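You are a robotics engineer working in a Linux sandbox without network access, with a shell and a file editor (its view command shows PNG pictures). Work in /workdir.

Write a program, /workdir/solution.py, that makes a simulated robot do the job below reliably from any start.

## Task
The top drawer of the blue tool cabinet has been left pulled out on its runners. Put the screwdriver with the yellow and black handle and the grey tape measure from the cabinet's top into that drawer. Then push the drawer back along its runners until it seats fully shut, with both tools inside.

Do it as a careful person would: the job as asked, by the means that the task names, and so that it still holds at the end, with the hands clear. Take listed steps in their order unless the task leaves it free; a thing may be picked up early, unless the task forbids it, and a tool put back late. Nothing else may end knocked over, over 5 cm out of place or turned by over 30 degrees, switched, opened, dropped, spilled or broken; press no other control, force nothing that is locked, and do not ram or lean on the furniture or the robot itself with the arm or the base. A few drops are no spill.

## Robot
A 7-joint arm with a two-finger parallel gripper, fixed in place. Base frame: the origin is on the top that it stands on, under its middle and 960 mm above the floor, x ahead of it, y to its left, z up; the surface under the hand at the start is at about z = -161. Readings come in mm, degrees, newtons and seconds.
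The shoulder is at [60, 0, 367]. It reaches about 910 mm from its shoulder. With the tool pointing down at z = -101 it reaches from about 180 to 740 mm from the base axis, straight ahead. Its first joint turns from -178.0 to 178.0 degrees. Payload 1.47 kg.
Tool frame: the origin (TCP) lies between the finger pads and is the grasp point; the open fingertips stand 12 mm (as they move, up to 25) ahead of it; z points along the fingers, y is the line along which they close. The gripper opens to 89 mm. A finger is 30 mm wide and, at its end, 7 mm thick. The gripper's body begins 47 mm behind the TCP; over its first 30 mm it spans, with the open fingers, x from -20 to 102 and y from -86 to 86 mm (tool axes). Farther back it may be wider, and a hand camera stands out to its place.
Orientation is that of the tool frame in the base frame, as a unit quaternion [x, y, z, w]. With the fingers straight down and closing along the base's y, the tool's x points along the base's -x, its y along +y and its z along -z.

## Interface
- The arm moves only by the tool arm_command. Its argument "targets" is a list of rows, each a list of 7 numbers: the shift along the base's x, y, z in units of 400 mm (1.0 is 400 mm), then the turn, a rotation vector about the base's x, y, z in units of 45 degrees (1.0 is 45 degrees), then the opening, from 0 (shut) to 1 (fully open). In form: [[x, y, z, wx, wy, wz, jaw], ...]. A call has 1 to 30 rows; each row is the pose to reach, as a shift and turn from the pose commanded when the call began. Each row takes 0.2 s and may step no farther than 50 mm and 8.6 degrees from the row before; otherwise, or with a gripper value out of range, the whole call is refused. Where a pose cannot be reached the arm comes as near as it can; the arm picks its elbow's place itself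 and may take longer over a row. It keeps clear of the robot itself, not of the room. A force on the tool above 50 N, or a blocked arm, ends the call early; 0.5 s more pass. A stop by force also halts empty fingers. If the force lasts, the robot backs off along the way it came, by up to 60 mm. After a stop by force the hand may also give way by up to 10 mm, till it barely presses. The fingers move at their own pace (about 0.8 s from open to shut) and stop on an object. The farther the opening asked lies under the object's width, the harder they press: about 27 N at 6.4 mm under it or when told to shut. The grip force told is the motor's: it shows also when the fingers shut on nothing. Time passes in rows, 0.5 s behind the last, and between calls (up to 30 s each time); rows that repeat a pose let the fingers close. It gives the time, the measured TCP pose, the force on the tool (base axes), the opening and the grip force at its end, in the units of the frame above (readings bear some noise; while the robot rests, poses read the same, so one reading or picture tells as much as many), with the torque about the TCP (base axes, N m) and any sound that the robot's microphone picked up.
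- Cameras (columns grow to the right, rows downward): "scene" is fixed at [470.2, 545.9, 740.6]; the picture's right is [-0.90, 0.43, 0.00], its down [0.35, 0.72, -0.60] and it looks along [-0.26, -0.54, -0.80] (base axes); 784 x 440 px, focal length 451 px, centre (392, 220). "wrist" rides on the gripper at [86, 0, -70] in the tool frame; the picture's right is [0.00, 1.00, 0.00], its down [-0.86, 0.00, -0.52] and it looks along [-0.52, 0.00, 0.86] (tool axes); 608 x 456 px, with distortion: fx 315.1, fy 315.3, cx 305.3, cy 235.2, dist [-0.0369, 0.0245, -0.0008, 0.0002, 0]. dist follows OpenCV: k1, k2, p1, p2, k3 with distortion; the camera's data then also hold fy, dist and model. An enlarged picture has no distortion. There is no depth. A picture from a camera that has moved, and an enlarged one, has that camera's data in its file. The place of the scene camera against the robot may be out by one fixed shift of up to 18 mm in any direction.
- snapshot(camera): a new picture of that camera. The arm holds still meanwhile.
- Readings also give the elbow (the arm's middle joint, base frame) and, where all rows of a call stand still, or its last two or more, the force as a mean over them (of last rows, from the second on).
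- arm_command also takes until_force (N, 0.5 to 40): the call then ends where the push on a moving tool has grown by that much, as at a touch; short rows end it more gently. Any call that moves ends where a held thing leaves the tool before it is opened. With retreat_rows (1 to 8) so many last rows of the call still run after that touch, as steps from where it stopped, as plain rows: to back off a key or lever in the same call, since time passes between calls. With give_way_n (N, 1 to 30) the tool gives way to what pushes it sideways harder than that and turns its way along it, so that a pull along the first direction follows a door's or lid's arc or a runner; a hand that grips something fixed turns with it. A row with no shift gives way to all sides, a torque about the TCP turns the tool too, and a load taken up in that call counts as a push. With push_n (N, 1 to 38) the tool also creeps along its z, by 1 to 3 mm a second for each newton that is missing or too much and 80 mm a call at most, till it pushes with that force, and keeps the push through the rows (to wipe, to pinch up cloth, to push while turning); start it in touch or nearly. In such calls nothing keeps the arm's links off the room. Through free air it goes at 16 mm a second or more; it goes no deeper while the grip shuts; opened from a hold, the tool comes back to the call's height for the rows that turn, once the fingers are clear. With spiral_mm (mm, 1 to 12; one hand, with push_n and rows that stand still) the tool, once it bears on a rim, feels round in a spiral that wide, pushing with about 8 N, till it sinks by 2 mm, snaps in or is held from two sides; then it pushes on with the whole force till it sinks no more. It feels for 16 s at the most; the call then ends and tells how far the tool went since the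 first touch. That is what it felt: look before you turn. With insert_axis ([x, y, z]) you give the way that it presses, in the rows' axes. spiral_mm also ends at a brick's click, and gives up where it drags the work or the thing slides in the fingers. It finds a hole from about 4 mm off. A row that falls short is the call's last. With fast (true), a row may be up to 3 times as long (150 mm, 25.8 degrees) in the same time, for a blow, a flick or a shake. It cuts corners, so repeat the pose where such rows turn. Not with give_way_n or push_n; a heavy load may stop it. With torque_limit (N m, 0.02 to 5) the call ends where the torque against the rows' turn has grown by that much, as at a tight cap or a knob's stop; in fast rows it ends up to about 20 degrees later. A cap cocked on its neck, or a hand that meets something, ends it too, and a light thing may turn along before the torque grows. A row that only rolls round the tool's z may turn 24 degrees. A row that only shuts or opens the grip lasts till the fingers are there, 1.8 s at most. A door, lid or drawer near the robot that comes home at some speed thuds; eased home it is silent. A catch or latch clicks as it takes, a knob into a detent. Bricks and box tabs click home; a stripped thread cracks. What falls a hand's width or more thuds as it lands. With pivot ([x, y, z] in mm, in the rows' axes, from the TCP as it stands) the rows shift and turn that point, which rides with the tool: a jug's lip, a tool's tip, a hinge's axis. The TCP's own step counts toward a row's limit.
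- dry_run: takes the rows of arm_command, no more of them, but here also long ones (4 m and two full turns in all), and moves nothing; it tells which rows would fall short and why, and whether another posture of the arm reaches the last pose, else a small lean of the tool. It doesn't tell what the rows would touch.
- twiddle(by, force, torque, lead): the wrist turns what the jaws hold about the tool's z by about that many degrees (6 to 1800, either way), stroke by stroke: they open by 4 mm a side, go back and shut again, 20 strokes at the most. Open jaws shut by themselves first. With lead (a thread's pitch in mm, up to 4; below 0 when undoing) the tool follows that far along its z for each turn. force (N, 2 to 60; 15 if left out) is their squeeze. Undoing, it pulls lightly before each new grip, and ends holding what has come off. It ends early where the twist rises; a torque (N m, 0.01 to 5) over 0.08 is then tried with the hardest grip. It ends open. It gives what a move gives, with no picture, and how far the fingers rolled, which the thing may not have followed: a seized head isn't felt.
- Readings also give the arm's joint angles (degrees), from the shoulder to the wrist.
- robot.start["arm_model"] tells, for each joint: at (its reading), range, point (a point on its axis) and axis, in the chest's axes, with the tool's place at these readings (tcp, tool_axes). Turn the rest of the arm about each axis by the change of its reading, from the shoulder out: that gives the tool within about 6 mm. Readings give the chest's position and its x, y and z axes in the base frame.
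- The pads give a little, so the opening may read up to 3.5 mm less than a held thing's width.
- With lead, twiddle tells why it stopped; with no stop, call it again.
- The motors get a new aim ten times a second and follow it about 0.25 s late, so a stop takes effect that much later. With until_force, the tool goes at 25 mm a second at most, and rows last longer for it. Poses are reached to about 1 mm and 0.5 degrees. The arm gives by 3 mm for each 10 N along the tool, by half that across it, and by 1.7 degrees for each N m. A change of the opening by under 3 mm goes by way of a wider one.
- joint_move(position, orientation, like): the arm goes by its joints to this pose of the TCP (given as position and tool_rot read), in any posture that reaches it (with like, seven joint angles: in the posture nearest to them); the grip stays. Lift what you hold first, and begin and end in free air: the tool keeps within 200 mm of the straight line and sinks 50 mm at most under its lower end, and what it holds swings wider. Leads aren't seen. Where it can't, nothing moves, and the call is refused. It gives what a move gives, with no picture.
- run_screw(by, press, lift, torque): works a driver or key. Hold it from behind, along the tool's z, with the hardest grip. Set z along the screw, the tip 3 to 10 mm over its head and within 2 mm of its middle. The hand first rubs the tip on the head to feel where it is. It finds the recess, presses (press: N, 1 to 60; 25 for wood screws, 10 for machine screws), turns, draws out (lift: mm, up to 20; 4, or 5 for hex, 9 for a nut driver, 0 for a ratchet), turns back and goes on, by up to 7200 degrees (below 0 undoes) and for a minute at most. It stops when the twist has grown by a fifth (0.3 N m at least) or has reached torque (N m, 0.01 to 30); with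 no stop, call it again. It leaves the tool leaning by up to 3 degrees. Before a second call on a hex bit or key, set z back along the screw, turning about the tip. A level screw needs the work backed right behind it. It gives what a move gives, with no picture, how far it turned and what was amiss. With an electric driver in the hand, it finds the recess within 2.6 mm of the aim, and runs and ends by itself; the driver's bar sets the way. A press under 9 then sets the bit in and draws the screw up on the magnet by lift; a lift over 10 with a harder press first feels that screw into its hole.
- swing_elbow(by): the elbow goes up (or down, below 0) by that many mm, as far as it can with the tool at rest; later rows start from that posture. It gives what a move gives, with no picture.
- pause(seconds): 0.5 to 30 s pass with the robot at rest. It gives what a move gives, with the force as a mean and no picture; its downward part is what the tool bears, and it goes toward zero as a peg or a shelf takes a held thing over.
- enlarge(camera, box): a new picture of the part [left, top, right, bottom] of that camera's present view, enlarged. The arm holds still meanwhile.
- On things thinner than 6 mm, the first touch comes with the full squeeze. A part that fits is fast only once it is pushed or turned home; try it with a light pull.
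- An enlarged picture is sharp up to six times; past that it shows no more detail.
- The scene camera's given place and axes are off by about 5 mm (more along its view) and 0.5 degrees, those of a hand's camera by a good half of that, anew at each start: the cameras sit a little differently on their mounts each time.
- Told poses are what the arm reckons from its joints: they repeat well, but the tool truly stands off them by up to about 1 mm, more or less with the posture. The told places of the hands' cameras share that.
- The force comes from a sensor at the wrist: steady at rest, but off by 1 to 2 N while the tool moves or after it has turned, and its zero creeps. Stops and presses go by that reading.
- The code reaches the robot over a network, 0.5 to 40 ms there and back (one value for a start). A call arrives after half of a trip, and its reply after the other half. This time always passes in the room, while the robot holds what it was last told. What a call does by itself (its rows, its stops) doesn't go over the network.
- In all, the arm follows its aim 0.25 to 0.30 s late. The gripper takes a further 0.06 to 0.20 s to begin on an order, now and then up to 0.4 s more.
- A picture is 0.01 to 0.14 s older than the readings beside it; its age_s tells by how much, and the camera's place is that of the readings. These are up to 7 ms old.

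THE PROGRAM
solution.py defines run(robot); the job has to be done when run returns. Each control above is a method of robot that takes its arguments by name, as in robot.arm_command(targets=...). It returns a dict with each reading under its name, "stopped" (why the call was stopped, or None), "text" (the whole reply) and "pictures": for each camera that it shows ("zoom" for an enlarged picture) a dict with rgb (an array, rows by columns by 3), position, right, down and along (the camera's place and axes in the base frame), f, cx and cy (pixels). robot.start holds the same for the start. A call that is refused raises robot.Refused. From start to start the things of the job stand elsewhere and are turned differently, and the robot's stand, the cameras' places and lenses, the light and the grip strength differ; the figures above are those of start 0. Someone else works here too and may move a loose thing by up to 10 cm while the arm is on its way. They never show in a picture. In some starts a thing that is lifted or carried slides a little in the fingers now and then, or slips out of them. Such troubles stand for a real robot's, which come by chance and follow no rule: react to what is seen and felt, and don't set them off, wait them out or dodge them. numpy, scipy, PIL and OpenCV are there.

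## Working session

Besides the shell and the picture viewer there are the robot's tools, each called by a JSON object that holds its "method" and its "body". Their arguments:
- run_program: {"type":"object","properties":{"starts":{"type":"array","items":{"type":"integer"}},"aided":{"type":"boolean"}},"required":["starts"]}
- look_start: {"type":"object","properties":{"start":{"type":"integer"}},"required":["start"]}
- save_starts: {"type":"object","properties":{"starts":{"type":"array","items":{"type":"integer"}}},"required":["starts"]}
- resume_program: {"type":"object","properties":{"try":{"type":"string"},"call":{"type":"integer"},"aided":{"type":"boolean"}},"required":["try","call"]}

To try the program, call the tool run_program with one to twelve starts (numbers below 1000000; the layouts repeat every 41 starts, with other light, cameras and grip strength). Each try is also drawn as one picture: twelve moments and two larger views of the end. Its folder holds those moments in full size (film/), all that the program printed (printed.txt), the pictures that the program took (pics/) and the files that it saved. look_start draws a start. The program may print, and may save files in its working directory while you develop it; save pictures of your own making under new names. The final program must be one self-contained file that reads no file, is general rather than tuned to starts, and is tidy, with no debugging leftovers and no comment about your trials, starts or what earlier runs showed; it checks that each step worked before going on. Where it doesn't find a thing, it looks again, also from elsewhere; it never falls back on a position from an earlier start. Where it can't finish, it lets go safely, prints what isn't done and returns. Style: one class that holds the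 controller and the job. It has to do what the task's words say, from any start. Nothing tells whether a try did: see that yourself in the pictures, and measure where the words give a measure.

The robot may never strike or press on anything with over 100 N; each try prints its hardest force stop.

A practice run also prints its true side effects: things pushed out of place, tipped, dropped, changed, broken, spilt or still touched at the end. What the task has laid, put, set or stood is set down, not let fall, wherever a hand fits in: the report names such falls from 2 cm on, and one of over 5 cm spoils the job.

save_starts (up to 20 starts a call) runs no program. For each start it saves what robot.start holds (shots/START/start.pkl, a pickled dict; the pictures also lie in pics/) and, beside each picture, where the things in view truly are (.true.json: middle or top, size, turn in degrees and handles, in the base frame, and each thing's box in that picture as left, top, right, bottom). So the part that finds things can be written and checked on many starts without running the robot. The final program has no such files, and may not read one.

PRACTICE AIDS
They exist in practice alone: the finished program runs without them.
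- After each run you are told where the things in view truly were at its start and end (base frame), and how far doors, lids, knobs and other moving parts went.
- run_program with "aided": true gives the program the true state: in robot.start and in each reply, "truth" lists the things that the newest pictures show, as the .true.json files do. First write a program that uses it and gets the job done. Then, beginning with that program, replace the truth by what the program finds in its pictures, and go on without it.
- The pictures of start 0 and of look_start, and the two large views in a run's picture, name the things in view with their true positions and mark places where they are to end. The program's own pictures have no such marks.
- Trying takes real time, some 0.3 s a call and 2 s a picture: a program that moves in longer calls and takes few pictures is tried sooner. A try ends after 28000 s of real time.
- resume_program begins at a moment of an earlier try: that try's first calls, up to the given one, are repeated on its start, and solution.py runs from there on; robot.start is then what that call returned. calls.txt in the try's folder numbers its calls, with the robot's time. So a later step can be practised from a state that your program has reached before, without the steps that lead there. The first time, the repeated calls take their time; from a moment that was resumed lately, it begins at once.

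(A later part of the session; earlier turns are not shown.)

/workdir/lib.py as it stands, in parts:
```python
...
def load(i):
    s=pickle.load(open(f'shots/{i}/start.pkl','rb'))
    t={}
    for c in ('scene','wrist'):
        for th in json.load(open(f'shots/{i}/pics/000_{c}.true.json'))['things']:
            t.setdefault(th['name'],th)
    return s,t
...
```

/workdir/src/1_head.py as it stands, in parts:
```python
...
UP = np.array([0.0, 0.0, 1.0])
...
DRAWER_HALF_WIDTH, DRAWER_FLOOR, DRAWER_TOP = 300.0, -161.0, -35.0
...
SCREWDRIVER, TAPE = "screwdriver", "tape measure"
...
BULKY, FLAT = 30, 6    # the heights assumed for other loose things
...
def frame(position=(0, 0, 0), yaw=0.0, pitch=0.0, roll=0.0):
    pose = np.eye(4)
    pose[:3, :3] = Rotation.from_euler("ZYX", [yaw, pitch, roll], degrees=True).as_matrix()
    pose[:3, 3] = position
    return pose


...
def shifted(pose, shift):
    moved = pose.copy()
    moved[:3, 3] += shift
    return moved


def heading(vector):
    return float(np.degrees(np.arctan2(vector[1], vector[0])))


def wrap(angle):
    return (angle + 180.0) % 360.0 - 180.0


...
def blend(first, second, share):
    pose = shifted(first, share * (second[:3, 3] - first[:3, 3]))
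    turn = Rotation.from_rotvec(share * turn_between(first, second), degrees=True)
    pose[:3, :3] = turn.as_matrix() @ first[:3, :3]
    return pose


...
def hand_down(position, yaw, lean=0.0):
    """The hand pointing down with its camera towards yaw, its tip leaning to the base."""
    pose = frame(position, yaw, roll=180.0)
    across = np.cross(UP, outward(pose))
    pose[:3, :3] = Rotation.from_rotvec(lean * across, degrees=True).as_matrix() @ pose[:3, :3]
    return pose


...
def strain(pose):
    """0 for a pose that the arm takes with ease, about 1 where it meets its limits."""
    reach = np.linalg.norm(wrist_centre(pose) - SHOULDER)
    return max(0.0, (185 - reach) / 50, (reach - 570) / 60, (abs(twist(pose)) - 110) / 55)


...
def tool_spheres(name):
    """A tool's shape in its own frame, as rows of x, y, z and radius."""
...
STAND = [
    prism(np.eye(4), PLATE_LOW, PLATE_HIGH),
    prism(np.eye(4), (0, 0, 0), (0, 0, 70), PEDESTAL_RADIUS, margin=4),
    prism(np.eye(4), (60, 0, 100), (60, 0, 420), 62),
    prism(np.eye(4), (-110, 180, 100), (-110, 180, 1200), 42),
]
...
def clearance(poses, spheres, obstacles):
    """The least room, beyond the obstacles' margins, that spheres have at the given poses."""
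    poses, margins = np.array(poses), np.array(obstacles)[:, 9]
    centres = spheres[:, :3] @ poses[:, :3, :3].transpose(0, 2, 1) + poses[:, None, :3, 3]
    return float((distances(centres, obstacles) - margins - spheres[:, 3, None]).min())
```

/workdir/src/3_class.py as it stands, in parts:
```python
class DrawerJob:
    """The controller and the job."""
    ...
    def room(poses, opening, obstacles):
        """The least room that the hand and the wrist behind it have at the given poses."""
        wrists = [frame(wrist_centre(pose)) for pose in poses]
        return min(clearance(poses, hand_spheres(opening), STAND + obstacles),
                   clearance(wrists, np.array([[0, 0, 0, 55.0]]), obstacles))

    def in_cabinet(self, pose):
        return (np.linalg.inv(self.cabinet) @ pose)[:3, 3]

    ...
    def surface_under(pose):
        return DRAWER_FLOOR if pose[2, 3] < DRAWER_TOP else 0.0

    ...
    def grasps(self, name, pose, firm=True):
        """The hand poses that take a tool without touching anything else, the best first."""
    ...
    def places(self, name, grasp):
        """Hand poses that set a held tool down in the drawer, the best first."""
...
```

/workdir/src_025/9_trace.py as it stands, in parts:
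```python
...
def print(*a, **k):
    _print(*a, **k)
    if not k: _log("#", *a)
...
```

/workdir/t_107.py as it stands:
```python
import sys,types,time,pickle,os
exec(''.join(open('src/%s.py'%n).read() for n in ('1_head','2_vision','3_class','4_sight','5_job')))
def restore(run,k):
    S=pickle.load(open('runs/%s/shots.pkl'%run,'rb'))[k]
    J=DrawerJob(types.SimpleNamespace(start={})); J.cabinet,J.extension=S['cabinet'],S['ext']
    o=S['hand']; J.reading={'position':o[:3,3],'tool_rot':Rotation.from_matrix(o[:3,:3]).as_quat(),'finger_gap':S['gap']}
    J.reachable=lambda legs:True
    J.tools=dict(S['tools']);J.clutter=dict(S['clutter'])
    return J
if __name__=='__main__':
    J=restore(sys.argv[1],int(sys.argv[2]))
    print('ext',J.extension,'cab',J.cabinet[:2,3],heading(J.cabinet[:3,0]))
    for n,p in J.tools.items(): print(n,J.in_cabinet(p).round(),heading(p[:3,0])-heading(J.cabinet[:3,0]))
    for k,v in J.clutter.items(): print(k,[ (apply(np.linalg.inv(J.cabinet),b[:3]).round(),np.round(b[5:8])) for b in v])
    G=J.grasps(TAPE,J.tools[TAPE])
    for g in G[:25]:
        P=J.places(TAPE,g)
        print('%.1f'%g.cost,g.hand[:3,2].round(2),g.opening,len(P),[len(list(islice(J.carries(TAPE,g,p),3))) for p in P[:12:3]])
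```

View /workdir/runs/029_start107/film.png

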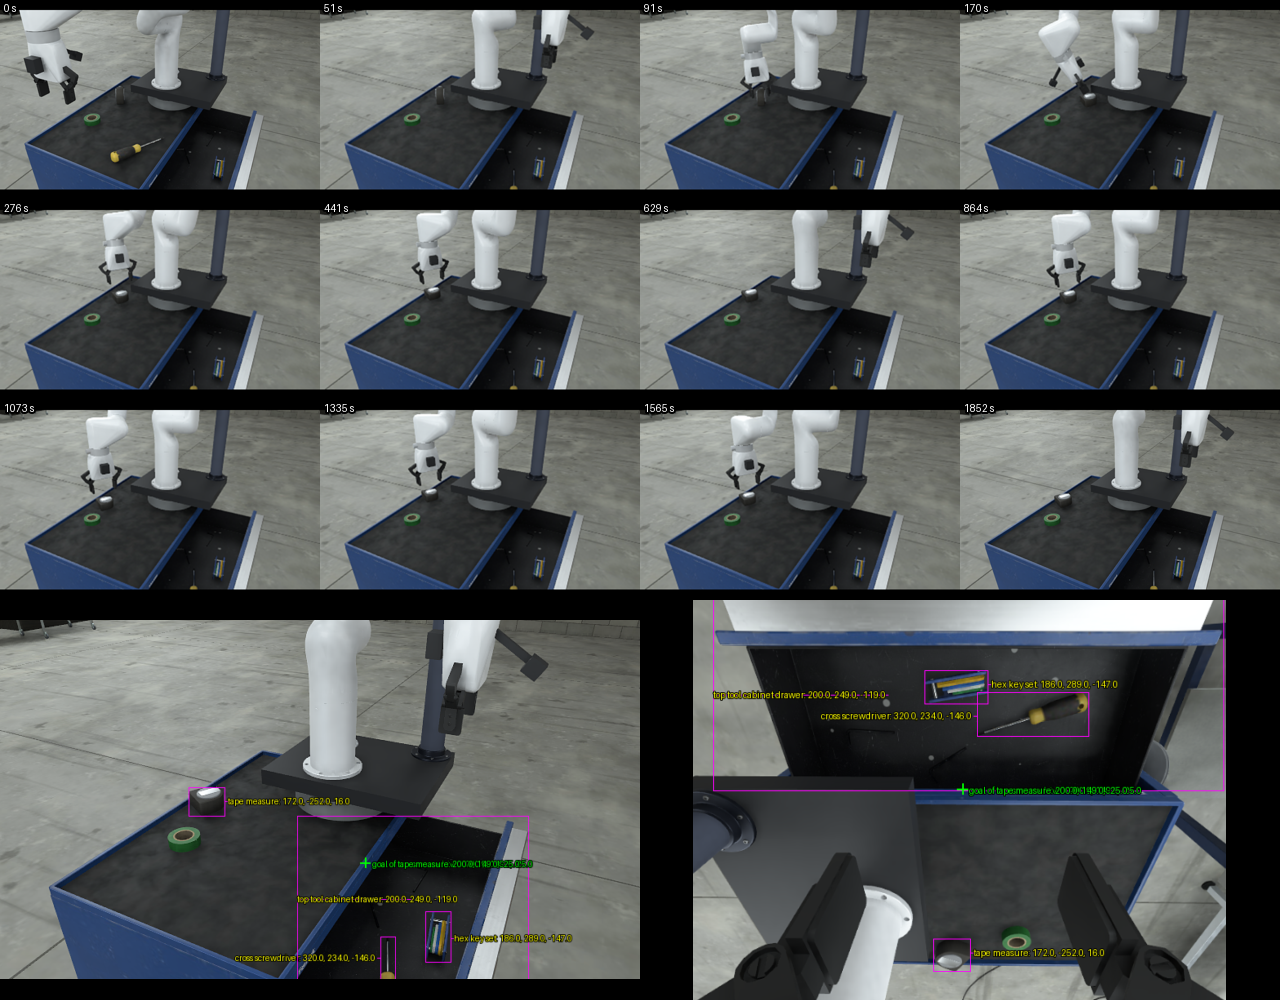

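```bash
cd /workdir; cat > t_107b.py <<'E'
from t_107 import *
J=restore(sys.argv[1],int(sys.argv[2]))
name=TAPE
grasp=J.grasps(TAPE,J.tools[TAPE])[0]
pose, spheres = grasp.pose, tool_spheres(name)
obstacles=J.obstacles(name,[BULKY])
rest = pose.copy(); rest[:3, 3] = (0, 0, pose[2, 3] - J.surface_under(pose)); rest = frame(yaw=-heading(pose[:3, 0])) @ rest
for release in (86,78):
  print('release',release)
  for y in range(-260,261,20):
    row=[]
    for x in range(45,170,15):
        best=(-99,0,0,0)
        for yaw in range(0,360,15):
            tool=J.cabinet@frame((x,y,DRAWER_FLOOR),yaw)@rest
            hand=tool@np.linalg.inv(grasp.held); above=shifted(hand,200*UP)
            e=max(strain(hand),strain(above))
            if e>1.1: continue
            r1=clearance([shifted(tool, up * UP) for up in (0, 100, 150)], spheres, STAND + obstacles)
            r2=J.room([blend(hand, above, share) for share in np.linspace(0, 1, 7)],release, obstacles)
            best=max(best,(min(r1,r2),r1,r2,yaw))
        row.append('%4d/%3d'%(best[0],best[3]))
    print('%5d'%y,' '.join(row))
E
OMP_NUM_THREADS=1 python t_107b.py 029_start107 32
```

```text
release 86
 -260  -22/210  -22/210  -14/ 90   -7/ 90   -7/ 90  -13/105  -22/330  -22/150  -23/180
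 -240  -23/150  -19/225  -13/240  -16/270  -20/240  -19/270  -22/240  -22/345  -23/180
 -220  -22/150  -10/210  -17/225  -29/195  -34/240  -32/240  -25/  0  -12/330  -22/180
 -200  -22/150  -10/210  -24/225  -37/225  -33/255  -35/135  -27/345  -12/ 30  -22/180
 -180  -22/150  -16/210  -30/270  -36/135  -35/285  -37/  0  -22/ 45  -12/ 30  -22/180
 -160  -22/150  -22/210  -36/135  -34/150  -37/285  -31/270  -17/ 30  -12/ 30  -22/180
 -140  -22/150  -25/120  -35/135  -33/120  -37/255  -25/ 45  -11/ 45  -12/ 30  -22/180
 -120  -22/150  -23/165  -31/150  -32/330  -30/330  -18/ 45   -5/ 30  -12/330  -22/180
 -100  -22/150  -24/150  -22/135  -23/135  -15/ 90   -6/ 30   -2/ 30  -12/ 30  -22/180
  -80  -22/150  -23/180  -22/150  -23/ 90   -9/ 90   -2/ 30   -9/ 30  -21/345  -22/180
  -60  -24/210  -22/150  -23/225  -17/ 90  -11/ 60  -18/ 45  -20/ 30  -21/345  -22/180
  -40  -24/210  -22/180  -25/150  -11/225  -20/ 30  -29/240  -36/315  -36/345  -30/195
  -20  -22/150  -21/150  -19/225   -8/210  -23/210  -36/ 45  -36/315  -36/345  -36/180
    0  -22/150  -13/150   -8/225  -13/180  -26/ 30  -36/120  -36/ 45  -36/345  -33/165
   20  -22/150  -14/135  -14/150  -16/180  -29/345  -36/120  -36/ 45  -36/ 30  -30/165
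   40  -30/240  -30/255  -30/270  -25/ 30  -32/120  -36/120  -36/ 45  -36/ 30  -27/165
   60  -50/300  -50/300  -49/330  -40/ 30  -29/  0  -36/135  -36/ 45  -34/ 15  -25/165
   80  -64/285  -64/285  -57/ 45  -42/ 60  -27/ 30  -21/120  -23/120  -24/ 15  -22/180
  100  -64/285  -64/285  -57/ 30  -42/ 30  -27/ 30  -15/135  -14/ 30  -13/ 30  -22/180
  120  -64/285  -64/285  -57/ 30  -42/ 30  -28/270  -19/135  -14/ 45  -24/240  -22/180
  140  -64/285  -64/285  -57/ 60  -42/ 30  -28/270  -22/135  -22/240  -24/240  -22/180
  160  -64/285  -64/285  -57/ 30  -42/ 60  -28/270  -22/135  -22/240  -24/240  -22/180
  180  -64/285  -64/285  -57/ 60  -42/ 60  -28/270  -22/135  -22/240  -24/240  -22/180
  200  -64/285  -64/285  -57/ 60  -42/ 60  -28/270  -22/135  -22/240  -24/240  -22/180
  220  -64/285  -64/210  -57/ 60  -42/ 30  -28/270  -22/135  -22/120  -24/120  -22/180
  240  -64/285  -64/285  -57/ 60  -42/ 60  -28/ 90  -22/135  -22/240  -24/240  -23/180
  260  -64/285  -64/285  -57/ 60  -42/ 75  -28/ 90  -22/135  -23/240  -22/210  -23/180
release 78
 -260  -22/210  -21/ 75  -15/105   -7/ 90   -7/ 90  -10/105  -21/ 45  -22/150  -23/180
 -240  -23/210  -17/240  -12/240  -16/270  -20/240  -19/270  -19/345  -19/ 15  -22/180
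 -220  -22/150   -8/210  -17/225  -29/195  -34/285  -32/330  -25/  0  -12/330  -22/180
 -200  -22/150  -10/210  -24/225  -37/225  -33/255  -35/135  -27/345  -12/ 30  -22/180
 -180  -22/150  -16/210  -30/ 90  -36/135  -35/285  -37/  0  -23/ 30  -12/ 30  -22/180
 -160  -22/150  -21/270  -36/135  -34/150  -37/285  -31/270  -17/ 30  -12/ 30  -22/180
 -140  -22/150  -25/120  -35/135  -33/120  -37/285  -25/225  -11/ 45  -12/330  -22/180
 -120  -22/150  -23/165  -31/150  -32/330  -30/330  -18/ 45   -5/ 30  -12/330  -22/180
 -100  -22/150  -24/150  -22/135  -23/ 90  -15/ 90   -6/ 30    0/ 30  -12/ 30  -22/180
  -80  -22/150  -23/180  -22/150  -23/ 90   -9/ 90   -2/ 30   -9/ 45  -18/345  -22/180
  -60  -23/135  -22/150  -23/135  -17/ 90  -13/ 60  -18/ 45  -20/ 30  -22/345  -22/180
  -40  -23/135  -22/180  -25/150  -11/225  -20/ 30  -29/240  -36/ 45  -36/345  -30/ 60
  -20  -22/150  -21/150  -19/225   -8/210  -23/210  -36/ 30  -36/ 45  -36/345  -36/180
    0  -22/150  -13/150   -8/225  -13/180  -26/ 30  -36/285  -36/ 45  -36/345  -33/300
   20  -22/150  -14/135  -14/150  -16/180  -29/345  -36/285  -36/ 45  -36/ 30  -30/300
   40  -30/240  -30/255  -30/270  -25/ 30  -32/120  -36/120  -36/ 45  -36/ 30  -27/300
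   60  -50/300  -50/300  -49/330  -40/ 30  -29/  0  -36/135  -36/ 45  -34/ 15  -24/300
   80  -64/285  -64/285  -57/ 45  -42/ 60  -27/ 30  -21/120  -23/120  -24/ 15  -22/180
  100  -64/285  -64/285  -57/ 30  -42/ 30  -27/ 30  -15/135  -13/ 45  -13/ 30  -22/180
  120  -64/285  -64/285  -57/ 30  -42/ 30  -28/270  -18/135  -13/ 45  -24/315  -22/180
  140  -64/285  -64/285  -57/ 60  -42/ 30  -28/270  -25/ 90  -23/300  -24/315  -22/180
  160  -64/285  -64/285  -57/ 30  -42/ 60  -28/270  -25/ 90  -23/300  -24/315  -22/180
  180  -64/285  -64/285  -57/ 60  -42/ 60  -28/270  -25/ 90  -23/300  -24/315  -22/180
  200  -64/285  -64/285  -57/ 60  -42/ 60  -28/270  -25/ 90  -23/300  -24/315  -22/180
  220  -64/285  -64/210  -57/ 60  -42/ 30  -28/270  -25/ 75  -23/120  -24/315  -22/180
  240  -64/285  -64/285  -57/ 60  -42/ 60  -28/ 90  -25/ 75  -23/300  -24/ 45  -22/180
  260  -64/285  -64/285  -57/ 60  -42/ 60  -28/ 90  -25/135  -23/300  -22/210  -23/180
```

```bash
cd /workdir; cat > t_room.py <<'E'
# for each earlier run: with the screwdriver where it was laid, has a flat tape a place?
from t_107 import *
import glob
for run in sorted(glob.glob('runs/02[2-9]_*')):
    run=run[5:]
    if not os.path.exists('runs/%s/shots.pkl'%run): continue
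    S=pickle.load(open('runs/%s/shots.pkl'%run,'rb'))
    ks=[k for k,s in enumerate(S) if SCREWDRIVER in s['tools'] and s['tools'][SCREWDRIVER][2,3]<-100]
    if not ks: continue
    s=S[ks[min(1,len(ks)-1)]]
    J=DrawerJob(types.SimpleNamespace(start={})); J.cabinet,J.extension=s['cabinet'],s['ext']
    J.tools={SCREWDRIVER:s['tools'][SCREWDRIVER]};J.clutter=dict(s['clutter'])
    pose=J.cabinet@frame((-200,-150*np.sign(J.in_cabinet(np.eye(4))[1]),16),0,roll=90)
    hand=hand_down(pose[:3,3]+[0,0,5],heading(pose[:3,0]))
    g=SimpleNamespace(pose=pose,hand=hand,held=np.linalg.inv(hand)@pose,width=70)
    P=J.places(TAPE,g)
    sd=J.tools[SCREWDRIVER]
    print(run,J.extension,J.in_cabinet(np.eye(4)).round(),J.in_cabinet(sd).round()[:2],round(wrap(heading(sd[:3,0])-heading(J.cabinet[:3,0]))),len(P),'%.1f'%P[0].cost if P else '',flush=True)
E
OMP_NUM_THREADS=1 python t_room.py
```

```text
022_start56 221.00000000000003 [-297.  151.    0.] [ 91. -65.] 102 44 2.9
022_start57 220.0 [-152. -203.    0.] [ 119. -162.] 65 60 3.0
022_start58 221.00000000000003 [-349.  198.    0.] [ 87. -64.] 112 47 2.9
022_start59 216.99999999999997 [-203.  148.    0.] [  87. -120.] 115 19 3.5
022_start60 219.99999999999997 [-300.  152.    0.] [ 104. -169.] 90 47 3.1
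022_start61 219.99999999999997 [-151.  194.    0.] [ 167. -186.] -77 19 3.2
022_start62 221.0000000000001 [-348.  198.    0.] [ 120. -163.] -71 41 3.0
022_start63 220.00000000000006 [-249. -201.    0.] [ 89. 124.] -110 55 3.1
022_start64 218.00000000000003 [-253.  200.    0.] [ 86. -62.] 111 49 3.3
022_start65 220.99999999999997 [-348.  195.    0.] [ 117. -140.] -74 47 3.1
022_start66 217.99999999999997 [-148.  193.    0.] [  89. -122.] 111 0 
022_start67 219.0 [-202.  148.    0.] [ 88. -65.] 112 29 3.2
023_start68 220.99999999999997 [-344.  197.    0.] [ 103. -160.] -92 41 3.3
023_start70 218.99999999999997 [-202.  138.    0.] [ 113. -161.] 68 29 3.2
023_start71 221.99999999999994 [-250.  150.    0.] [  86. -123.] 109 45 3.0
023_start72 221.00000000000003 [-350.  101.    0.] [ 89. -61.] 108 52 2.9
023_start73 220.99999999999994 [-350.   -3.    0.] [ 107. -158.] -89 53 2.9
023_start74 221.00000000000006 [-348.  194.    0.] [ 121. -142.] -73 45 3.4
023_start75 221.00000000000006 [-250.  150.    0.] [ 105. -104.] -71 44 3.7
023_start76 220.99999999999997 [-347.  199.    0.] [  39. -127.] 53 60 2.9
023_start77 221.00000000000003 [-351.  193.    0.] [ 102. -118.] -55 46 2.9
023_start78 220.9999999999999 [-354.  198.    0.] [ 117. -163.] -70 40 3.0
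023_start79 220.99999999999997 [-305.   48.    0.] [ 88. -63.] 109 50 2.9
024_start69 219.99999999999997 [-350.  203.    0.] [ 101. -159.] -90 38 3.5
024_start80 220.99999999999997 [-351.  102.    0.] [ 104. -161.] -89 45 3.1
024_start81 220.99999999999997 [-351.  198.    0.] [ 75. -43.] 109 47 2.9
024_start82 221.99999999999994 [-351.  195.    0.] [104. 160.] -110 65 2.8
024_start83 221.0 [-350.  100.    0.] [ 103. -162.] 52 53 3.0
024_start84 220.99999999999983 [-346.  202.    0.] [ 84. -56.] 110 48 2.9
024_start85 220.99999999999997 [-352.  196.    0.] [ 92. -62.] 108 49 2.9
024_start86 220.99999999999997 [-248.  198.    0.] [ 106. -160.] -91 39 3.2
024_start87 221.0 [-247.  101.    0.] [ 74. -76.] -69 47 3.1
024_start88 221.00000000000003 [-251.   98.    0.] [  87. -120.] 110 46 3.1
024_start89 220.00000000000003 [-301.  152.    0.] [  94. -169.] -100 40 3.2
024_start90 220.0 [-252. -203.    0.] [ 103. -161.] -89 47 3.0
025_start100 222.0 [-202.  149.    0.] [  93. -124.] 113 27 2.9
025_start101 219.99999999999997 [-300.  153.    0.] [ 138. -139.] 91 60 3.6
025_start102 219.00000000000003 [-152.  200.    0.] [ 118. -161.] -70 0 
025_start91 219.99999999999994 [-297.  153.    0.] [ 103. -160.] -90 40 5.1
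025_start92 220.00000000000006 [-150.  196.    0.] [  88. -104.] 112 8 4.8
025_start93 221.00000000000003 [-302.   96.    0.] [ 90. -63.] 111 53 2.9
025_start94 219.00000000000003 [-149. -201.    0.] [ 117. -142.] -68 48 3.1
025_start95 220.00000000000003 [-349.  201.    0.] [ 121. -155.] 70 57 3.1
025_start96 221.00000000000003 [-251. -200.    0.] [ 88. -56.] 108 50 2.9
025_start97 220.00000000000006 [-291.  147.    0.] [ 73. -41.] 111 50 3.0
025_start98 218.99999999999997 [-152. -201.    0.] [ 116. -157.] 69 55 3.1
025_start99 222.0 [-350.  201.    0.] [ 90. -61.] 110 46 2.8
026_start0 219.99999999999994 [-350.  201.    0.] [  86. -102.] -70 35 3.4
026_start11 221.00000000000006 [-300.   99.    0.] [ 89. -67.] 110 47 2.9
026_start3 222.0 [-347.  201.    0.] [ 90. -59.] 108 47 2.8
026_start4 221.99999999999997 [-247.  201.    0.] [ 104. -160.] -90 40 3.1
026_start8 219.99999999999994 [-250. -200.    0.] [ 117. -142.] -71 49 4.0
026_start9 222.00000000000006 [-298.  148.    0.] [ 105. -159.] -90 47 3.4
027_start11 220.99999999999997 [-300.   99.    0.] [ 88. -65.] 110 49 2.9
027_start13 219.99999999999994 [-351.  202.    0.] [ 119. -161.] 71 55 3.1
027_start17 222.00000000000009 [-347.  197.    0.] [ 88. -97.] 111 43 3.2
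027_start21 221.0 [-351.  197.    0.] [ 116. -161.] -73 43 3.1
027_start8 219.99999999999994 [-250. -201.    0.] [ 104. -160.] -89 49 4.4
028_start8 219.99999999999994 [-250. -200.    0.] [ 175. -140.] -89 92 3.8
029_start103 220.0 [-349.  197.    0.] [ 117. -162.] -70 40 5.6
029_start104 220.0 [-247. -196.    0.] [ 90. 100.] -112 56 3.1
029_start105 220.00000000000006 [-252.  193.    0.] [ 88. -61.] 115 49 3.1
029_start106 220.00000000000006 [-346.  199.    0.] [  64. -174.] -87 47 3.2
029_start107 218.0 [-147.  200.    0.] [  84. -119.] 109 0 
029_start108 220.0 [-198.  143.    0.] [ 86. -61.] 111 23 3.1
029_start109 221.00000000000003 [-350.  196.    0.] [ 106. -163.] -91 40 3.3
029_start110 221.00000000000003 [-348.  196.    0.] [61. 59.] -120 70 2.9
029_start111 221.00000000000006 [-197.  148.    0.] [ 74. -48.] 111 22 3.0
029_start112 220.99999999999991 [-250.  150.    0.] [  87. -124.] 109 42 3.1
029_start113 220.99999999999994 [-353.   98.    0.] [ 75. -23.] 111 60 2.9
029_start114 220.99999999999997 [-347.   -3.    0.] [ 91. -60.] 113 50 3.1
```

```bash
cd /workdir; cut -c1-200 runs/029_start112/trace.txt | sed -n 1,75p; cat runs/029_start112/printed.txt
```

```text
   . joi 0 4.1 [368.2, 147.8, 300.0] F [3.7, 2.8, -1.4] gap 88.7 [25, -23, 0, 144, 0, 59, -19] 
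   . snapshot 0
       screw 0 0.93 [393. -92.  15.] 145
       tape  0 0.74 [ 257. -156.   33.] -103
     plan plan_transfer screwdriver 0.8s ('cost 2.4', 'put', array([ 104., -143., -129.]))
   . arm 12 9.3 [437.8, -133.9, 99.9] F [3.9, 3.4, -1.6] gap 58.7 [-3, 21, -19, 133, 24, 41, -8] 
   . snapshot 1
       screw 0 0.22 [ 304. -134.   16.] -156
       tape  0 0.18 [ 257. -156.   33.] -116
   . arm 4 11.7 [329.7, -148.6, 205.1] F [3.6, 2.9, -1.6] gap 58.7 [-6, -22, -24, 159, -14, 41, 10] 
   . arm 1 12.8 [330.0, -148.8, 205.2] F [3.7, 3.2, -1.7] gap 88.7 [-6, -22, -24, 159, -14, 42, 10] 
   . snapshot 2
       screw 0 0.42 [395. -99.  16.] 149
       tape  0 0.67 [ 258. -156.   33.] -102
     plan plan_transfer screwdriver 0.8s ('cost 2.4', 'put', array([ 102., -159., -131.]))
   . arm 5 16.5 [426.0, -128.1, 100.1] F [4.0, 3.0, -1.5] gap 58.7 [3, 14, -21, 146, 31, 22, -15] 
   . snapshot 3
       screw 0 0.23 [390. -95.  16.] 149
   . arm 3 19.0 [418.7, -103.6, 205.9] F [3.7, 3.3, -1.8] gap 58.7 [10, -8, -26, 147, -6, 40, 4] 
   . arm 1 20.1 [418.9, -103.5, 205.8] F [3.7, 3.3, -1.6] gap 88.7 [10, -8, -26, 147, -6, 40, 4] 
   . snapshot 4
       screw 0 0.61 [391. -95.  16.] 148
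       tape  0 0.64 [ 258. -156.   33.] -101
     plan plan_transfer screwdriver 0.9s ('cost 2.4', 'put', array([ 102., -159., -131.]))
   . arm 4 24.3 [420.8, -125.1, 99.1] F [3.9, 3.4, -1.4] gap 58.7 [5, 14, -23, 146, 31, 22, -13] 
   . snapshot 5
       screw 0 0.16 [391. -96.  16.] 149
       tape  0 0.13 [ 253. -158.   33.] -102
   . arm 4 27.0 [419.6, -104.2, 206.2] F [3.9, 3.1, -1.4] gap 58.7 [12, -8, -29, 147, -5, 40, 4] 
   . arm 1 28.4 [420.0, -104.4, 205.2] F [4.0, 3.2, -1.5] gap 88.7 [12, -7, -28, 146, -5, 41, 4] 
   . snapshot 6
       screw 0 0.62 [391. -95.  16.] 148
       tape  0 0.64 [ 258. -156.   33.] -102
     plan plan_transfer screwdriver 0.8s ('cost 2.4', 'put', array([ 102., -159., -131.]))
   . arm 4 32.4 [422.1, -124.9, 99.6] F [3.9, 3.3, -1.4] gap 58.7 [7, 14, -24, 146, 32, 22, -15] 
   . snapshot 7
       screw 0 0.22 [390. -96.  16.] 149
       tape  0 0.12 [ 254. -158.   33.] 75
   . arm 4 35.2 [418.3, -103.2, 205.3] F [3.6, 3.2, -1.6] gap 58.7 [14, -8, -31, 147, -6, 40, 5] 
   . arm 1 36.4 [418.7, -103.2, 205.6] F [3.8, 3.4, -1.5] gap 88.7 [14, -8, -31, 147, -6, 40, 5] 
   . snapshot 8
       screw 0 0.60 [393. -97.  16.] 148
       tape  0 0.62 [ 259. -157.   33.] -97
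     plan plan_transfer screwdriver 0.9s ('cost 2.4', 'put', array([ 102., -159., -131.]))
   . arm 4 40.7 [424.8, -127.2, 99.1] F [4.0, 3.3, -1.3] gap 58.7 [8, 15, -26, 145, 33, 23, -16] 
   . snapshot 9
       screw 0 0.20 [392. -97.  16.] 148
       tape  0 0.12 [ 254. -158.   33.] 76
   . arm 4 43.5 [421.2, -105.3, 206.0] F [4.0, 3.2, -1.5] gap 58.7 [17, -8, -33, 147, -7, 40, 6] 
   . arm 1 44.8 [421.1, -105.2, 206.0] F [3.6, 3.0, -1.5] gap 88.7 [17, -8, -33, 146, -7, 40, 5] 
   . snapshot 10
       screw 0 0.59 [392. -95.  16.] 148
       tape  0 0.65 [ 259. -157.   33.] -98
     plan plan_transfer screwdriver 0.8s ('cost 2.4', 'put', array([ 102., -159., -131.]))
   . arm 4 49.0 [422.4, -125.3, 99.2] F [3.8, 3.4, -1.5] gap 58.7 [11, 15, -28, 146, 35, 23, -17] 
   . snapshot 11
       screw 0 0.18 [391. -96.  16.] 149
       tape  0 0.12 [ 256. -158.   33.] 73
   . arm 4 51.7 [420.5, -103.3, 205.8] F [3.6, 3.4, -1.5] gap 58.7 [19, -8, -35, 146, -7, 40, 6] 
   . arm 1 52.9 [420.4, -103.1, 204.8] F [3.7, 3.5, -1.4] gap 88.7 [19, -8, -35, 146, -7, 40, 6] 
   . snapshot 12
       screw 0 0.59 [391. -95.  16.] 148
       tape  0 0.63 [ 258. -156.   33.] -100
     plan plan_transfer screwdriver 0.9s ('cost 2.4', 'put', array([ 102., -159., -131.]))
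   . arm 4 57.2 [421.9, -124.9, 99.1] F [4.1, 3.4, -1.3] gap 58.7 [13, 15, -30, 146, 36, 23, -18] 
   . snapshot 13
       screw 0 0.21 [391. -96.  16.] 149
       tape  0 0.13 [ 254. -158.   33.] 72
     plan plan_transfer screwdriver 0.9s ('cost 2.4', 'put', array([ 102., -159., -131.]))
   . arm 3 60.6 [422.0, -125.2, 100.5] F [4.0, 3.4, -1.5] gap 58.7 [13, 15, -30, 146, 36, 23, -18] 
   . arm 15 64.2 [426.7, -119.4, 29.1] F [0.0, 0.0, 0.3] gap 58.7 [4, 30, -16, 140, 56, 17, -35] 
   . snapshot 14
       between screwdriver 0.27 [3.6 0.5]
   . arm 1 65.4 [426.6, -119.4, 31.9] F [-1.2, 0.2, 0.9] gap 32.5 [4, 29, -17, 140, 56, 17, -35] stopped in row 1: the force on the tool passed its limit at 
   . arm 4 67.0 [426.8, -119.8, 78.4] F [0.4, 0.4, -0.7] gap 31.9 [11, 20, -26, 144, 43, 21, -23] 
The tape measure slipped out of the fingers; looking for it.
Both tools are in the drawer and it is shut.
```

```bash
cd /workdir; cat src/2_vision.py
```

```text
# A thing is found by laying a model of its surface over a picture. A model lists, for each
# tone, the patches that should show it, as rows of a point and of a normal as long as the
# patch's area. A view maps each tone from -1 (absent) over 0 (hidden) to 1 (present).

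def strip(first, last, normal, width, spacing):
    """Patches along a straight strip."""
    length = np.linalg.norm(np.subtract(last, first))
    count = int(np.ceil(length / spacing))
    return [(*point, *np.multiply(normal, width * length / count))
            for point in np.linspace(first, last, 2 * count + 1)[1::2]]


def rim_sides():
    """The inner edges of the top's rim: a frame in the middle of each, x outward, and its half length."""
    halves = (CABINET_DEPTH / 2 - RIM_WIDTH, CABINET_HALF_WIDTH - RIM_WIDTH)
    return [(frame((-CABINET_DEPTH / 2, 0, 0), 90 * k) @ frame((halves[k % 2], 0, 0)), halves[1 - k % 2])
            for k in range(4)]


def front_model():
    """The blue top edge of the drawer's front and the pull before it, with x = 0 at the front's face."""
    def across(xs, level):
        return [patch for x in xs for patch in
                strip((x, -DRAWER_HALF_WIDTH, level), (x, DRAWER_HALF_WIDTH, level), UP, 5, 15)]

    return {"blue": across((-2.5, -7.5, -12.5), DRAWER_TOP), "not blue": across((8, 14, 20, 26), PULL_LEVEL + 6)}


def screwdriver_model():
    """Yellow butt, dark grip, yellow collar and bright shaft."""
    model = {"yellow": [], "not yellow": [], "pale": []}
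    outline = np.array([(-104, 0), (-103.5, 5), (-103, 10), (-98, 14), (-92, 15), (-86, 15.5), (-80, 15.5),
                        (-65, 16), (-50, 16), (-33, 14), (-26, 12), (-19, 12), (-12, 14), (-5, 14), (0, 11),
                        (0.5, 3), *[(x, 3) for x in range(8, 89, 8)]])
    for first, last in zip(outline, outline[1:]):
        (x, radius), (run, rise) = (first + last) / 2, last - first
        tone = "pale" if x > 1 else "not yellow" if -86 < x < -26 else "yellow"
        weight = radius * np.pi / 8 * (2 if tone == "pale" else 1)
        for angle in np.arange(16) * np.pi / 8:
            way = np.array([np.cos(angle), np.sin(angle)])
            model[tone].append((x, *radius * way, -rise * weight, *run * weight * way))
    return model


def tape_model():
    """A brownish grey arch with a bright button, and on each side a bright disc with a dark middle."""
    model = {"brown": [], "not brown": [], "silver": []}
    radius, step = CASE_RADIUS + 1, 4.0
    for y in np.arange(-12, 13, step):
        for angle in np.arange(step / 2, np.pi * radius, step) / radius:
            way = np.array([np.cos(angle), 0, np.sin(angle)])
            button = np.hypot((angle - np.radians(50)) * radius, y) < 8
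            model["silver" if button else "brown"].append((*(radius * way + (0, y, 0)), *step ** 2 * way))
        for sign in (-1, 1):
            model["brown"] += strip((sign * radius, y, -CASE_RADIUS), (sign * radius, y, 0), (sign, 0, 0), step, step)
        model["brown"] += strip((-radius, y, -CASE_RADIUS), (radius, y, -CASE_RADIUS), -UP, step, step)
    for x, z, (sign, wide, high) in product(np.arange(-32, 33, step), np.arange(-32, 33, step),
                                            ((-1, 21, 13), (1, 13, 23))):
        if np.hypot(x, max(z, 0)) < radius:
            tone = "brown" if np.hypot(x, z) > 27 else "not brown" if abs(x) < wide and abs(z) < high else "silver"
            model[tone].append((x, sign * (CASE_HALF_WIDTH - 1), z, 0, sign * step ** 2, 0))
    return model


# For each tool: its model, its ways of resting, its telling tone, the places along its x that
# show this tone, and the shifts and the step of turning with which a spot of that tone is tried.
LOOKS = {
    SCREWDRIVER: SimpleNamespace(
        model=screwdriver_model(), rests=[frame((0, 0, HANDLE_RADIUS))],
        tone="yellow", marks=(-13, -94), offsets=range(-10, 11, 5), turn=4),
    TAPE: SimpleNamespace(
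        model=tape_model(),
        rests=[frame((0, 0, CASE_RADIUS))] + [frame((0, 0, CASE_HALF_WIDTH), roll=roll) for roll in (-90, 90)],
        tone="brown", marks=(0,), offsets=range(-42, 43, 7), turn=15),
}


def ramp(values, low, high):
    return np.clip(2 * (values - low) / (high - low) - 1, -1, 1).astype(np.float32)


def make_view(picture, hand, gap):
    """A picture freed of its lens and colour cast, with what the robot hides in it."""
    lens = np.array([[picture["f"], 0, picture["cx"]], [0, picture.get("fy", picture["f"]), picture["cy"]], [0, 0, 1]])
    rgb = cv2.undistort(picture["rgb"], lens, np.array(picture.get("dist", np.zeros(5)), float))
    logs = np.log(cv2.GaussianBlur(rgb.astype(np.float32), (0, 0), 1.0) + 6)
    grey = logs.mean(axis=2)
    hue = logs - grey[..., None]
    red, green, blue = np.moveaxis(hue - np.median(hue[grey < np.median(grey)], axis=0), -1, 0)
    small = cv2.resize(grey * 45, None, fx=0.25, fy=0.25, interpolation=cv2.INTER_AREA).astype(np.uint8)
    contrast = grey - cv2.resize(cv2.medianBlur(small, 29), grey.shape[::-1]) / 45
    view = SimpleNamespace(position=np.array(picture["position"], float), grey=grey,
                           matrix=lens @ [picture[axis] for axis in ("right", "down", "along")],
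                           warmth=red - blue)
    view.tones = {"blue": ramp(blue - red, 0.25, 0.55),
                  "yellow": np.min([ramp(green - blue, 0.1, 0.3), ramp(red - green, -0.25, -0.1),
                                    ramp(contrast, -0.3, 0.1)], axis=0),
                  "green": ramp(green - np.maximum(red, blue), 0.1, 0.3),
                  "pale": np.minimum(ramp(contrast, 0.05, 0.45), -ramp(np.abs(red - blue), 0.2, 0.4))}
    view.tones["yellow"][(rgb[..., 0] > 235) & (view.tones["yellow"] < 0)] = 0
    columns, rows = np.meshgrid(np.arange(grey.shape[1]), np.arange(grey.shape[0]))
    view.rays = np.dstack([columns, rows, np.ones_like(rows)]) @ np.linalg.inv(view.matrix).T
    view.clear = ~hidden_by_robot(view, hand, gap)
    return view


def project(view, points):
    """The pixels at which points are seen."""
    scaled = (points - view.position) @ view.matrix.T
    return scaled[..., :2] / np.maximum(scaled[..., 2:], 1e-3)


def spots(view, level, every=1):
    """Where the pixels' rays meet a level."""
    rays = view.rays[::every, ::every]
    return view.position + rays * (level - view.position[2]) / np.minimum(rays[..., 2:], -1e-3)


def sample(view, image, points):
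    """An image's values where points are seen; 0 outside the picture."""
    pixels = np.clip(project(view, points) + 1.5, 0, np.add(image.shape[::-1], 1)).astype(int)
    return np.pad(image, 1)[pixels[..., 1], pixels[..., 0]]


def hidden_by_robot(view, hand, gap):
    """The pixels that the stand and the hand cover."""
    stand = np.any([distances(spots(view, level, 4), STAND).min(axis=-1) < 4
                    for level in np.arange(min(0, view.position[2] - 1), view.position[2], 14)], axis=0)
    mask = cv2.resize(stand.astype(np.uint8), view.grey.shape[::-1], interpolation=cv2.INTER_NEAREST)
    if np.linalg.norm(view.position - apply(hand, CAMERA_IN_TOOL)) < 40:
        tip = fingertip(gap)
        for side in (-1, 1):
            pad = list(product((-16, 16), (side * (gap / 2 - 1), side * (gap / 2 + 9)), (tip + 1, tip - 35)))
            links = list(product((-20, 20), (side * (gap / 2 + 8), side * (gap / 2 + 32)), (tip - 50, -75)))
            for part in (pad, pad[1::2] + links):
                outline = cv2.convexHull(project(view, apply(hand, part)).astype(np.int32))
                cv2.fillConvexPoly(mask, outline, 1)
    return mask > 0


def agreement(view, tones, model, poses):
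    """For each pose, the area of the model that the picture bears out, and the most there could be."""
    poses = np.array(poses)
    turns, found, possible = poses[:, :3, :3].transpose(0, 2, 1), 0.0, 1e-6
    for tone, patches in model.items():
        patches = np.array(patches)
        points = patches[:, :3] @ turns + poses[:, None, :3, 3]
        sight = view.position - points
        shown = np.maximum((patches[:, 3:] @ turns * sight).sum(axis=-1), 0) / np.linalg.norm(sight, axis=-1)
        values = sample(view, tones[tone.split()[-1]], points)
        if tone.startswith("not"):
            found -= (shown * np.maximum(values, 0)).sum(axis=1)
        else:
            found += (shown * values).sum(axis=1)
            possible += shown.sum(axis=1)
    return found, possible


def best_match(view, tones, model, poses):
    """The pose that fits best, with the share of the model that fits."""
    parts = [agreement(view, tones, model, poses[k:k + 500]) for k in range(0, len(poses), 500)]
    found, possible = np.concatenate(parts, axis=1)
    best = np.argmax(found)
    return SimpleNamespace(pose=poses[best], area=found[best], score=found[best] / possible[best])


def polish(view, tones, model, pose):
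    """Shift and turn a pose on its level, in ever finer steps, until it fits best."""
    for step in (4, 4, 4, 2, 2, 2, 2, 1, 1, 1, 0.5, 0.5):
        centred = shifted(pose, -pose[:3, 3])
        poses = [frame(pose[:3, 3] + (step * x, step * y, 0), step * yaw) @ centred
                 for x, y, yaw in product((0, -1, 1), repeat=3)]
        match = best_match(view, tones, model, poses)
        pose = match.pose
    return match


def find_rim(view):
    """The cabinet's rough pose, but for half a turn: where its rim best surrounds the robot's stand."""
    model = {"blue": [patch for side, half in rim_sides() for patch in
                      strip(*apply(side, [(RIM_WIDTH / 2, y, RIM_HEIGHT) for y in (-half, half)]), UP, RIM_WIDTH, 35)]}
    shifts = np.array([frame((x, y, 0)) for x, y in product(range(60, 405, 12), range(-288, 289, 12))])
    poses = np.concatenate([frame(yaw=yaw) @ shifts for yaw in range(0, 180, 3)])
    thick = cv2.dilate(view.tones["blue"], np.ones((5, 5))) * view.clear
    return best_match(view, {"blue": thick}, model, poses).pose


def fit_rim(view, cabinet):
    """The cabinet's pose fitted to the edge between its top and its rim, or None if too little shows."""
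    blue = cv2.erode(view.tones["blue"], np.ones((3, 3))) * view.clear
    for span in (60, 25, 20):
        offsets, rows = np.arange(-span, span, 0.5), []
        for side, half in rim_sides():
            camera = apply(np.linalg.inv(cabinet @ side), view.position)
            level = RIM_HEIGHT if camera[0] > 0 else 0.0
            for y in np.arange(15 - half, half - 15, 8):
                profile = sample(view, blue, apply(cabinet @ side, [(x, y, level) for x in offsets]))
                rise = np.convolve(profile, [1] * 8 + [-1] * 8, "same") / 16
                if rise.max() > 0.55:
                    offset, normal, point = offsets[rise.argmax()], side[:3, 0], apply(side, (0, y, 0))
                    rows.append((*normal[:2], np.radians(np.cross(point, normal)[2]), camera[0] / camera[2], offset))
        # The unknowns: shift, turn and, held near zero, an error in the camera's height.
        rows = np.array(rows + [(0, 0, 0, 1, 0)])
        misfit = np.zeros(len(rows))
        for _ in range(15):
            weighted = rows / (1 + (misfit[:, None] / 2) ** 2) ** 0.25
            change = np.linalg.lstsq(weighted[:, :4], weighted[:, 4], rcond=None)[0]
            misfit = rows[:, :4] @ change - rows[:, 4]
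        cabinet = cabinet @ frame((*change[:2], 0), change[2])
    support = np.abs(rows[np.abs(misfit) < 4, :2]).sum(axis=0)
    return cabinet if support.min() >= 10 and support.sum() >= 40 else None


def find_front(view, cabinet):
    """How far the drawer stands out of a cabinet."""
    tones = {"blue": view.tones["blue"] * view.clear}
    match = best_match(view, tones, front_model(), [cabinet @ frame((x, 0, 0)) for x in range(100, 450)])
    match.extension = np.linalg.norm(match.pose[:3, 3] - cabinet[:3, 3])
    return match


def surface(view, cabinet, extension, level):
    """What a view shows of the cabinet's top (level 0) or of the drawer's floor."""
    inverse = np.linalg.inv(cabinet)

    def passes(height, low, high):
        points = apply(inverse, spots(view, min(height, view.position[2] - 1)))[..., :2]
        return view.clear & np.all((points > low) & (points < high), axis=-1)

    if level == 0:
        high = np.array([-RIM_WIDTH, CABINET_HALF_WIDTH - RIM_WIDTH])
        low = np.array([RIM_WIDTH - CABINET_DEPTH, -high[1]])
        own, inner = (passes(0, low + margin, high - margin) for margin in (0, 18))
        clear, dark, corner = view.clear, passes(0, low, high + (50, 0)), high
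    else:
        low, high = np.array([-200, -DRAWER_HALF_WIDTH]), np.array([FULL_EXTENSION, DRAWER_HALF_WIDTH])
        corner = np.array([extension - FRONT_THICKNESS, DRAWER_HALF_WIDTH])
        own, inner = (passes(RIM_HEIGHT, (margin, -np.inf), np.inf) & passes(DRAWER_TOP - 40, low, corner)
                      & passes(DRAWER_TOP, (margin, low[1]), corner - margin) for margin in (0, 10))
        clear = dark = own
    if own.sum() < 2000:
        return None
    warmth = cv2.GaussianBlur(view.warmth, (0, 0), 1.0) - np.median(view.warmth[own])
    trust = dark * (ramp(np.exp(view.grey), 16, 36) + 1) / 2
    trust *= cv2.GaussianBlur(np.maximum(view.tones["yellow"], 0) * dark, (0, 0), 9) < 0.03
    brown = np.min([ramp(warmth, 0.025, 0.075), -ramp(warmth, 0.25, 0.35), -ramp(np.exp(view.grey), 180, 220), trust],
                   axis=0)
    silver = np.minimum(np.maximum(view.tones["pale"], -0.3), -brown)
    tones = {tone: image * clear for tone, image in {**view.tones, "brown": brown, "silver": silver}.items()}
    return SimpleNamespace(view=view, cabinet=cabinet, level=level, low=low, high=high, front=corner[0],
                           own=own, inner=inner, tones=tones)


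def plan_view(ground, image, height):
    """An image of a surface as seen from straight above, and the points of its cells."""
    xs, ys = (np.arange(low + CELL / 2, high, CELL) for low, high in zip(ground.low, ground.high))
    points = apply(ground.cabinet, np.dstack([*np.meshgrid(xs, ys), np.full((len(ys), len(xs)), ground.level + height)]))
    return sample(ground.view, image, points), points


def find_tool(ground, name, guess=None):
    """The best match of a tool on a surface, or None."""
    looks, view, matches = LOOKS[name], ground.view, []
    sparse = {tone: np.array(patches)[::5] for tone, patches in looks.model.items()}
    plan, points = plan_view(ground, np.maximum(ground.tones[looks.tone], 0), looks.rests[0][2, 3])
    plan[:, int((ground.front - ground.low[0]) / CELL):] = 0
    plan = cv2.GaussianBlur(plan.astype(np.float32), (0, 0), 2.5)
    peaks = np.argwhere((plan == cv2.dilate(plan, np.ones((13, 13)))) & (plan > 0.15))
    turns = np.array([frame(yaw=yaw) for yaw in range(0, 360, looks.turn)])
    for row, column in sorted(peaks, key=lambda peak: -plan[tuple(peak)])[:4]:
        spot = (*points[row, column, :2], ground.level)
        for rest, mark in product(looks.rests, looks.marks):
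            poses = np.concatenate([frame(np.add(spot, (x, y, 0))) @ turns @ rest @ frame((-mark, 0, 0))
                                    for x, y in product(looks.offsets, repeat=2)])
            matches.append(best_match(view, ground.tones, sparse, poses))
    poses = [match.pose for match in sorted(matches, key=lambda match: -match.area)[:4]]
    if guess is not None:
        poses.append(guess)
    matches = [polish(view, ground.tones, looks.model, pose) for pose in poses]
    return max(matches, key=lambda match: match.area, default=None)


def find_clutter(ground):
    """A surface's cells that show well, and in them the heights of coloured and of thin black things."""
    view = ground.view
    steepness = -view.rays[..., 2] / np.linalg.norm(view.rays, axis=-1)
    usable = cv2.erode((ground.inner & (steepness > 0.55)).astype(np.uint8), np.ones((9, 9))) > 0
    shade = np.exp(view.grey)
    kinds = [(((view.tones["blue"] > -0.5) | (view.tones["green"] > 0.5)) & (shade > 35), BULKY)]
    if ground.level == DRAWER_FLOOR:
        around = cv2.medianBlur(np.clip(shade, 0, 255).astype(np.uint8), 17)
        kinds.append((shade < 0.92 * around - 2.5, FLAT))
    heights = 0
    for mask, height in kinds:
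        _, labels, stats, _ = cv2.connectedComponentsWithStats((mask & usable).astype(np.uint8))
        mask = ((labels > 0) & (stats[labels, cv2.CC_STAT_AREA] >= 30)).astype(np.uint8)
        heights = np.maximum(heights, height * plan_view(ground, cv2.dilate(mask, np.ones((3, 3))), height / 2)[0])
    shown = cv2.erode((usable & (steepness > 0.8)).astype(np.uint8), np.ones((21, 21))) > 0
    return plan_view(ground, shown, 0)[0] & plan_view(ground, shown, BULKY)[0], heights


def clutter_obstacles(ground, heights, height):
    """A box round each patch of one height in a surface's map of heights."""
    mask = cv2.morphologyEx((heights == height).astype(np.uint8), cv2.MORPH_CLOSE, np.ones((5, 5)))
    boxes = []
    for contour in cv2.findContours(mask, cv2.RETR_EXTERNAL, cv2.CHAIN_APPROX_SIMPLE)[0]:
        middle, size, yaw = cv2.minAreaRect(contour)
        pose = ground.cabinet @ frame((*ground.low + np.add(middle, 0.5) * CELL, ground.level), yaw)
        half = np.multiply(size, CELL / 2)
        boxes.append(prism(pose, (*-half, 0), (*half, height), margin=6 if height == BULKY else 2))
    return boxes
```

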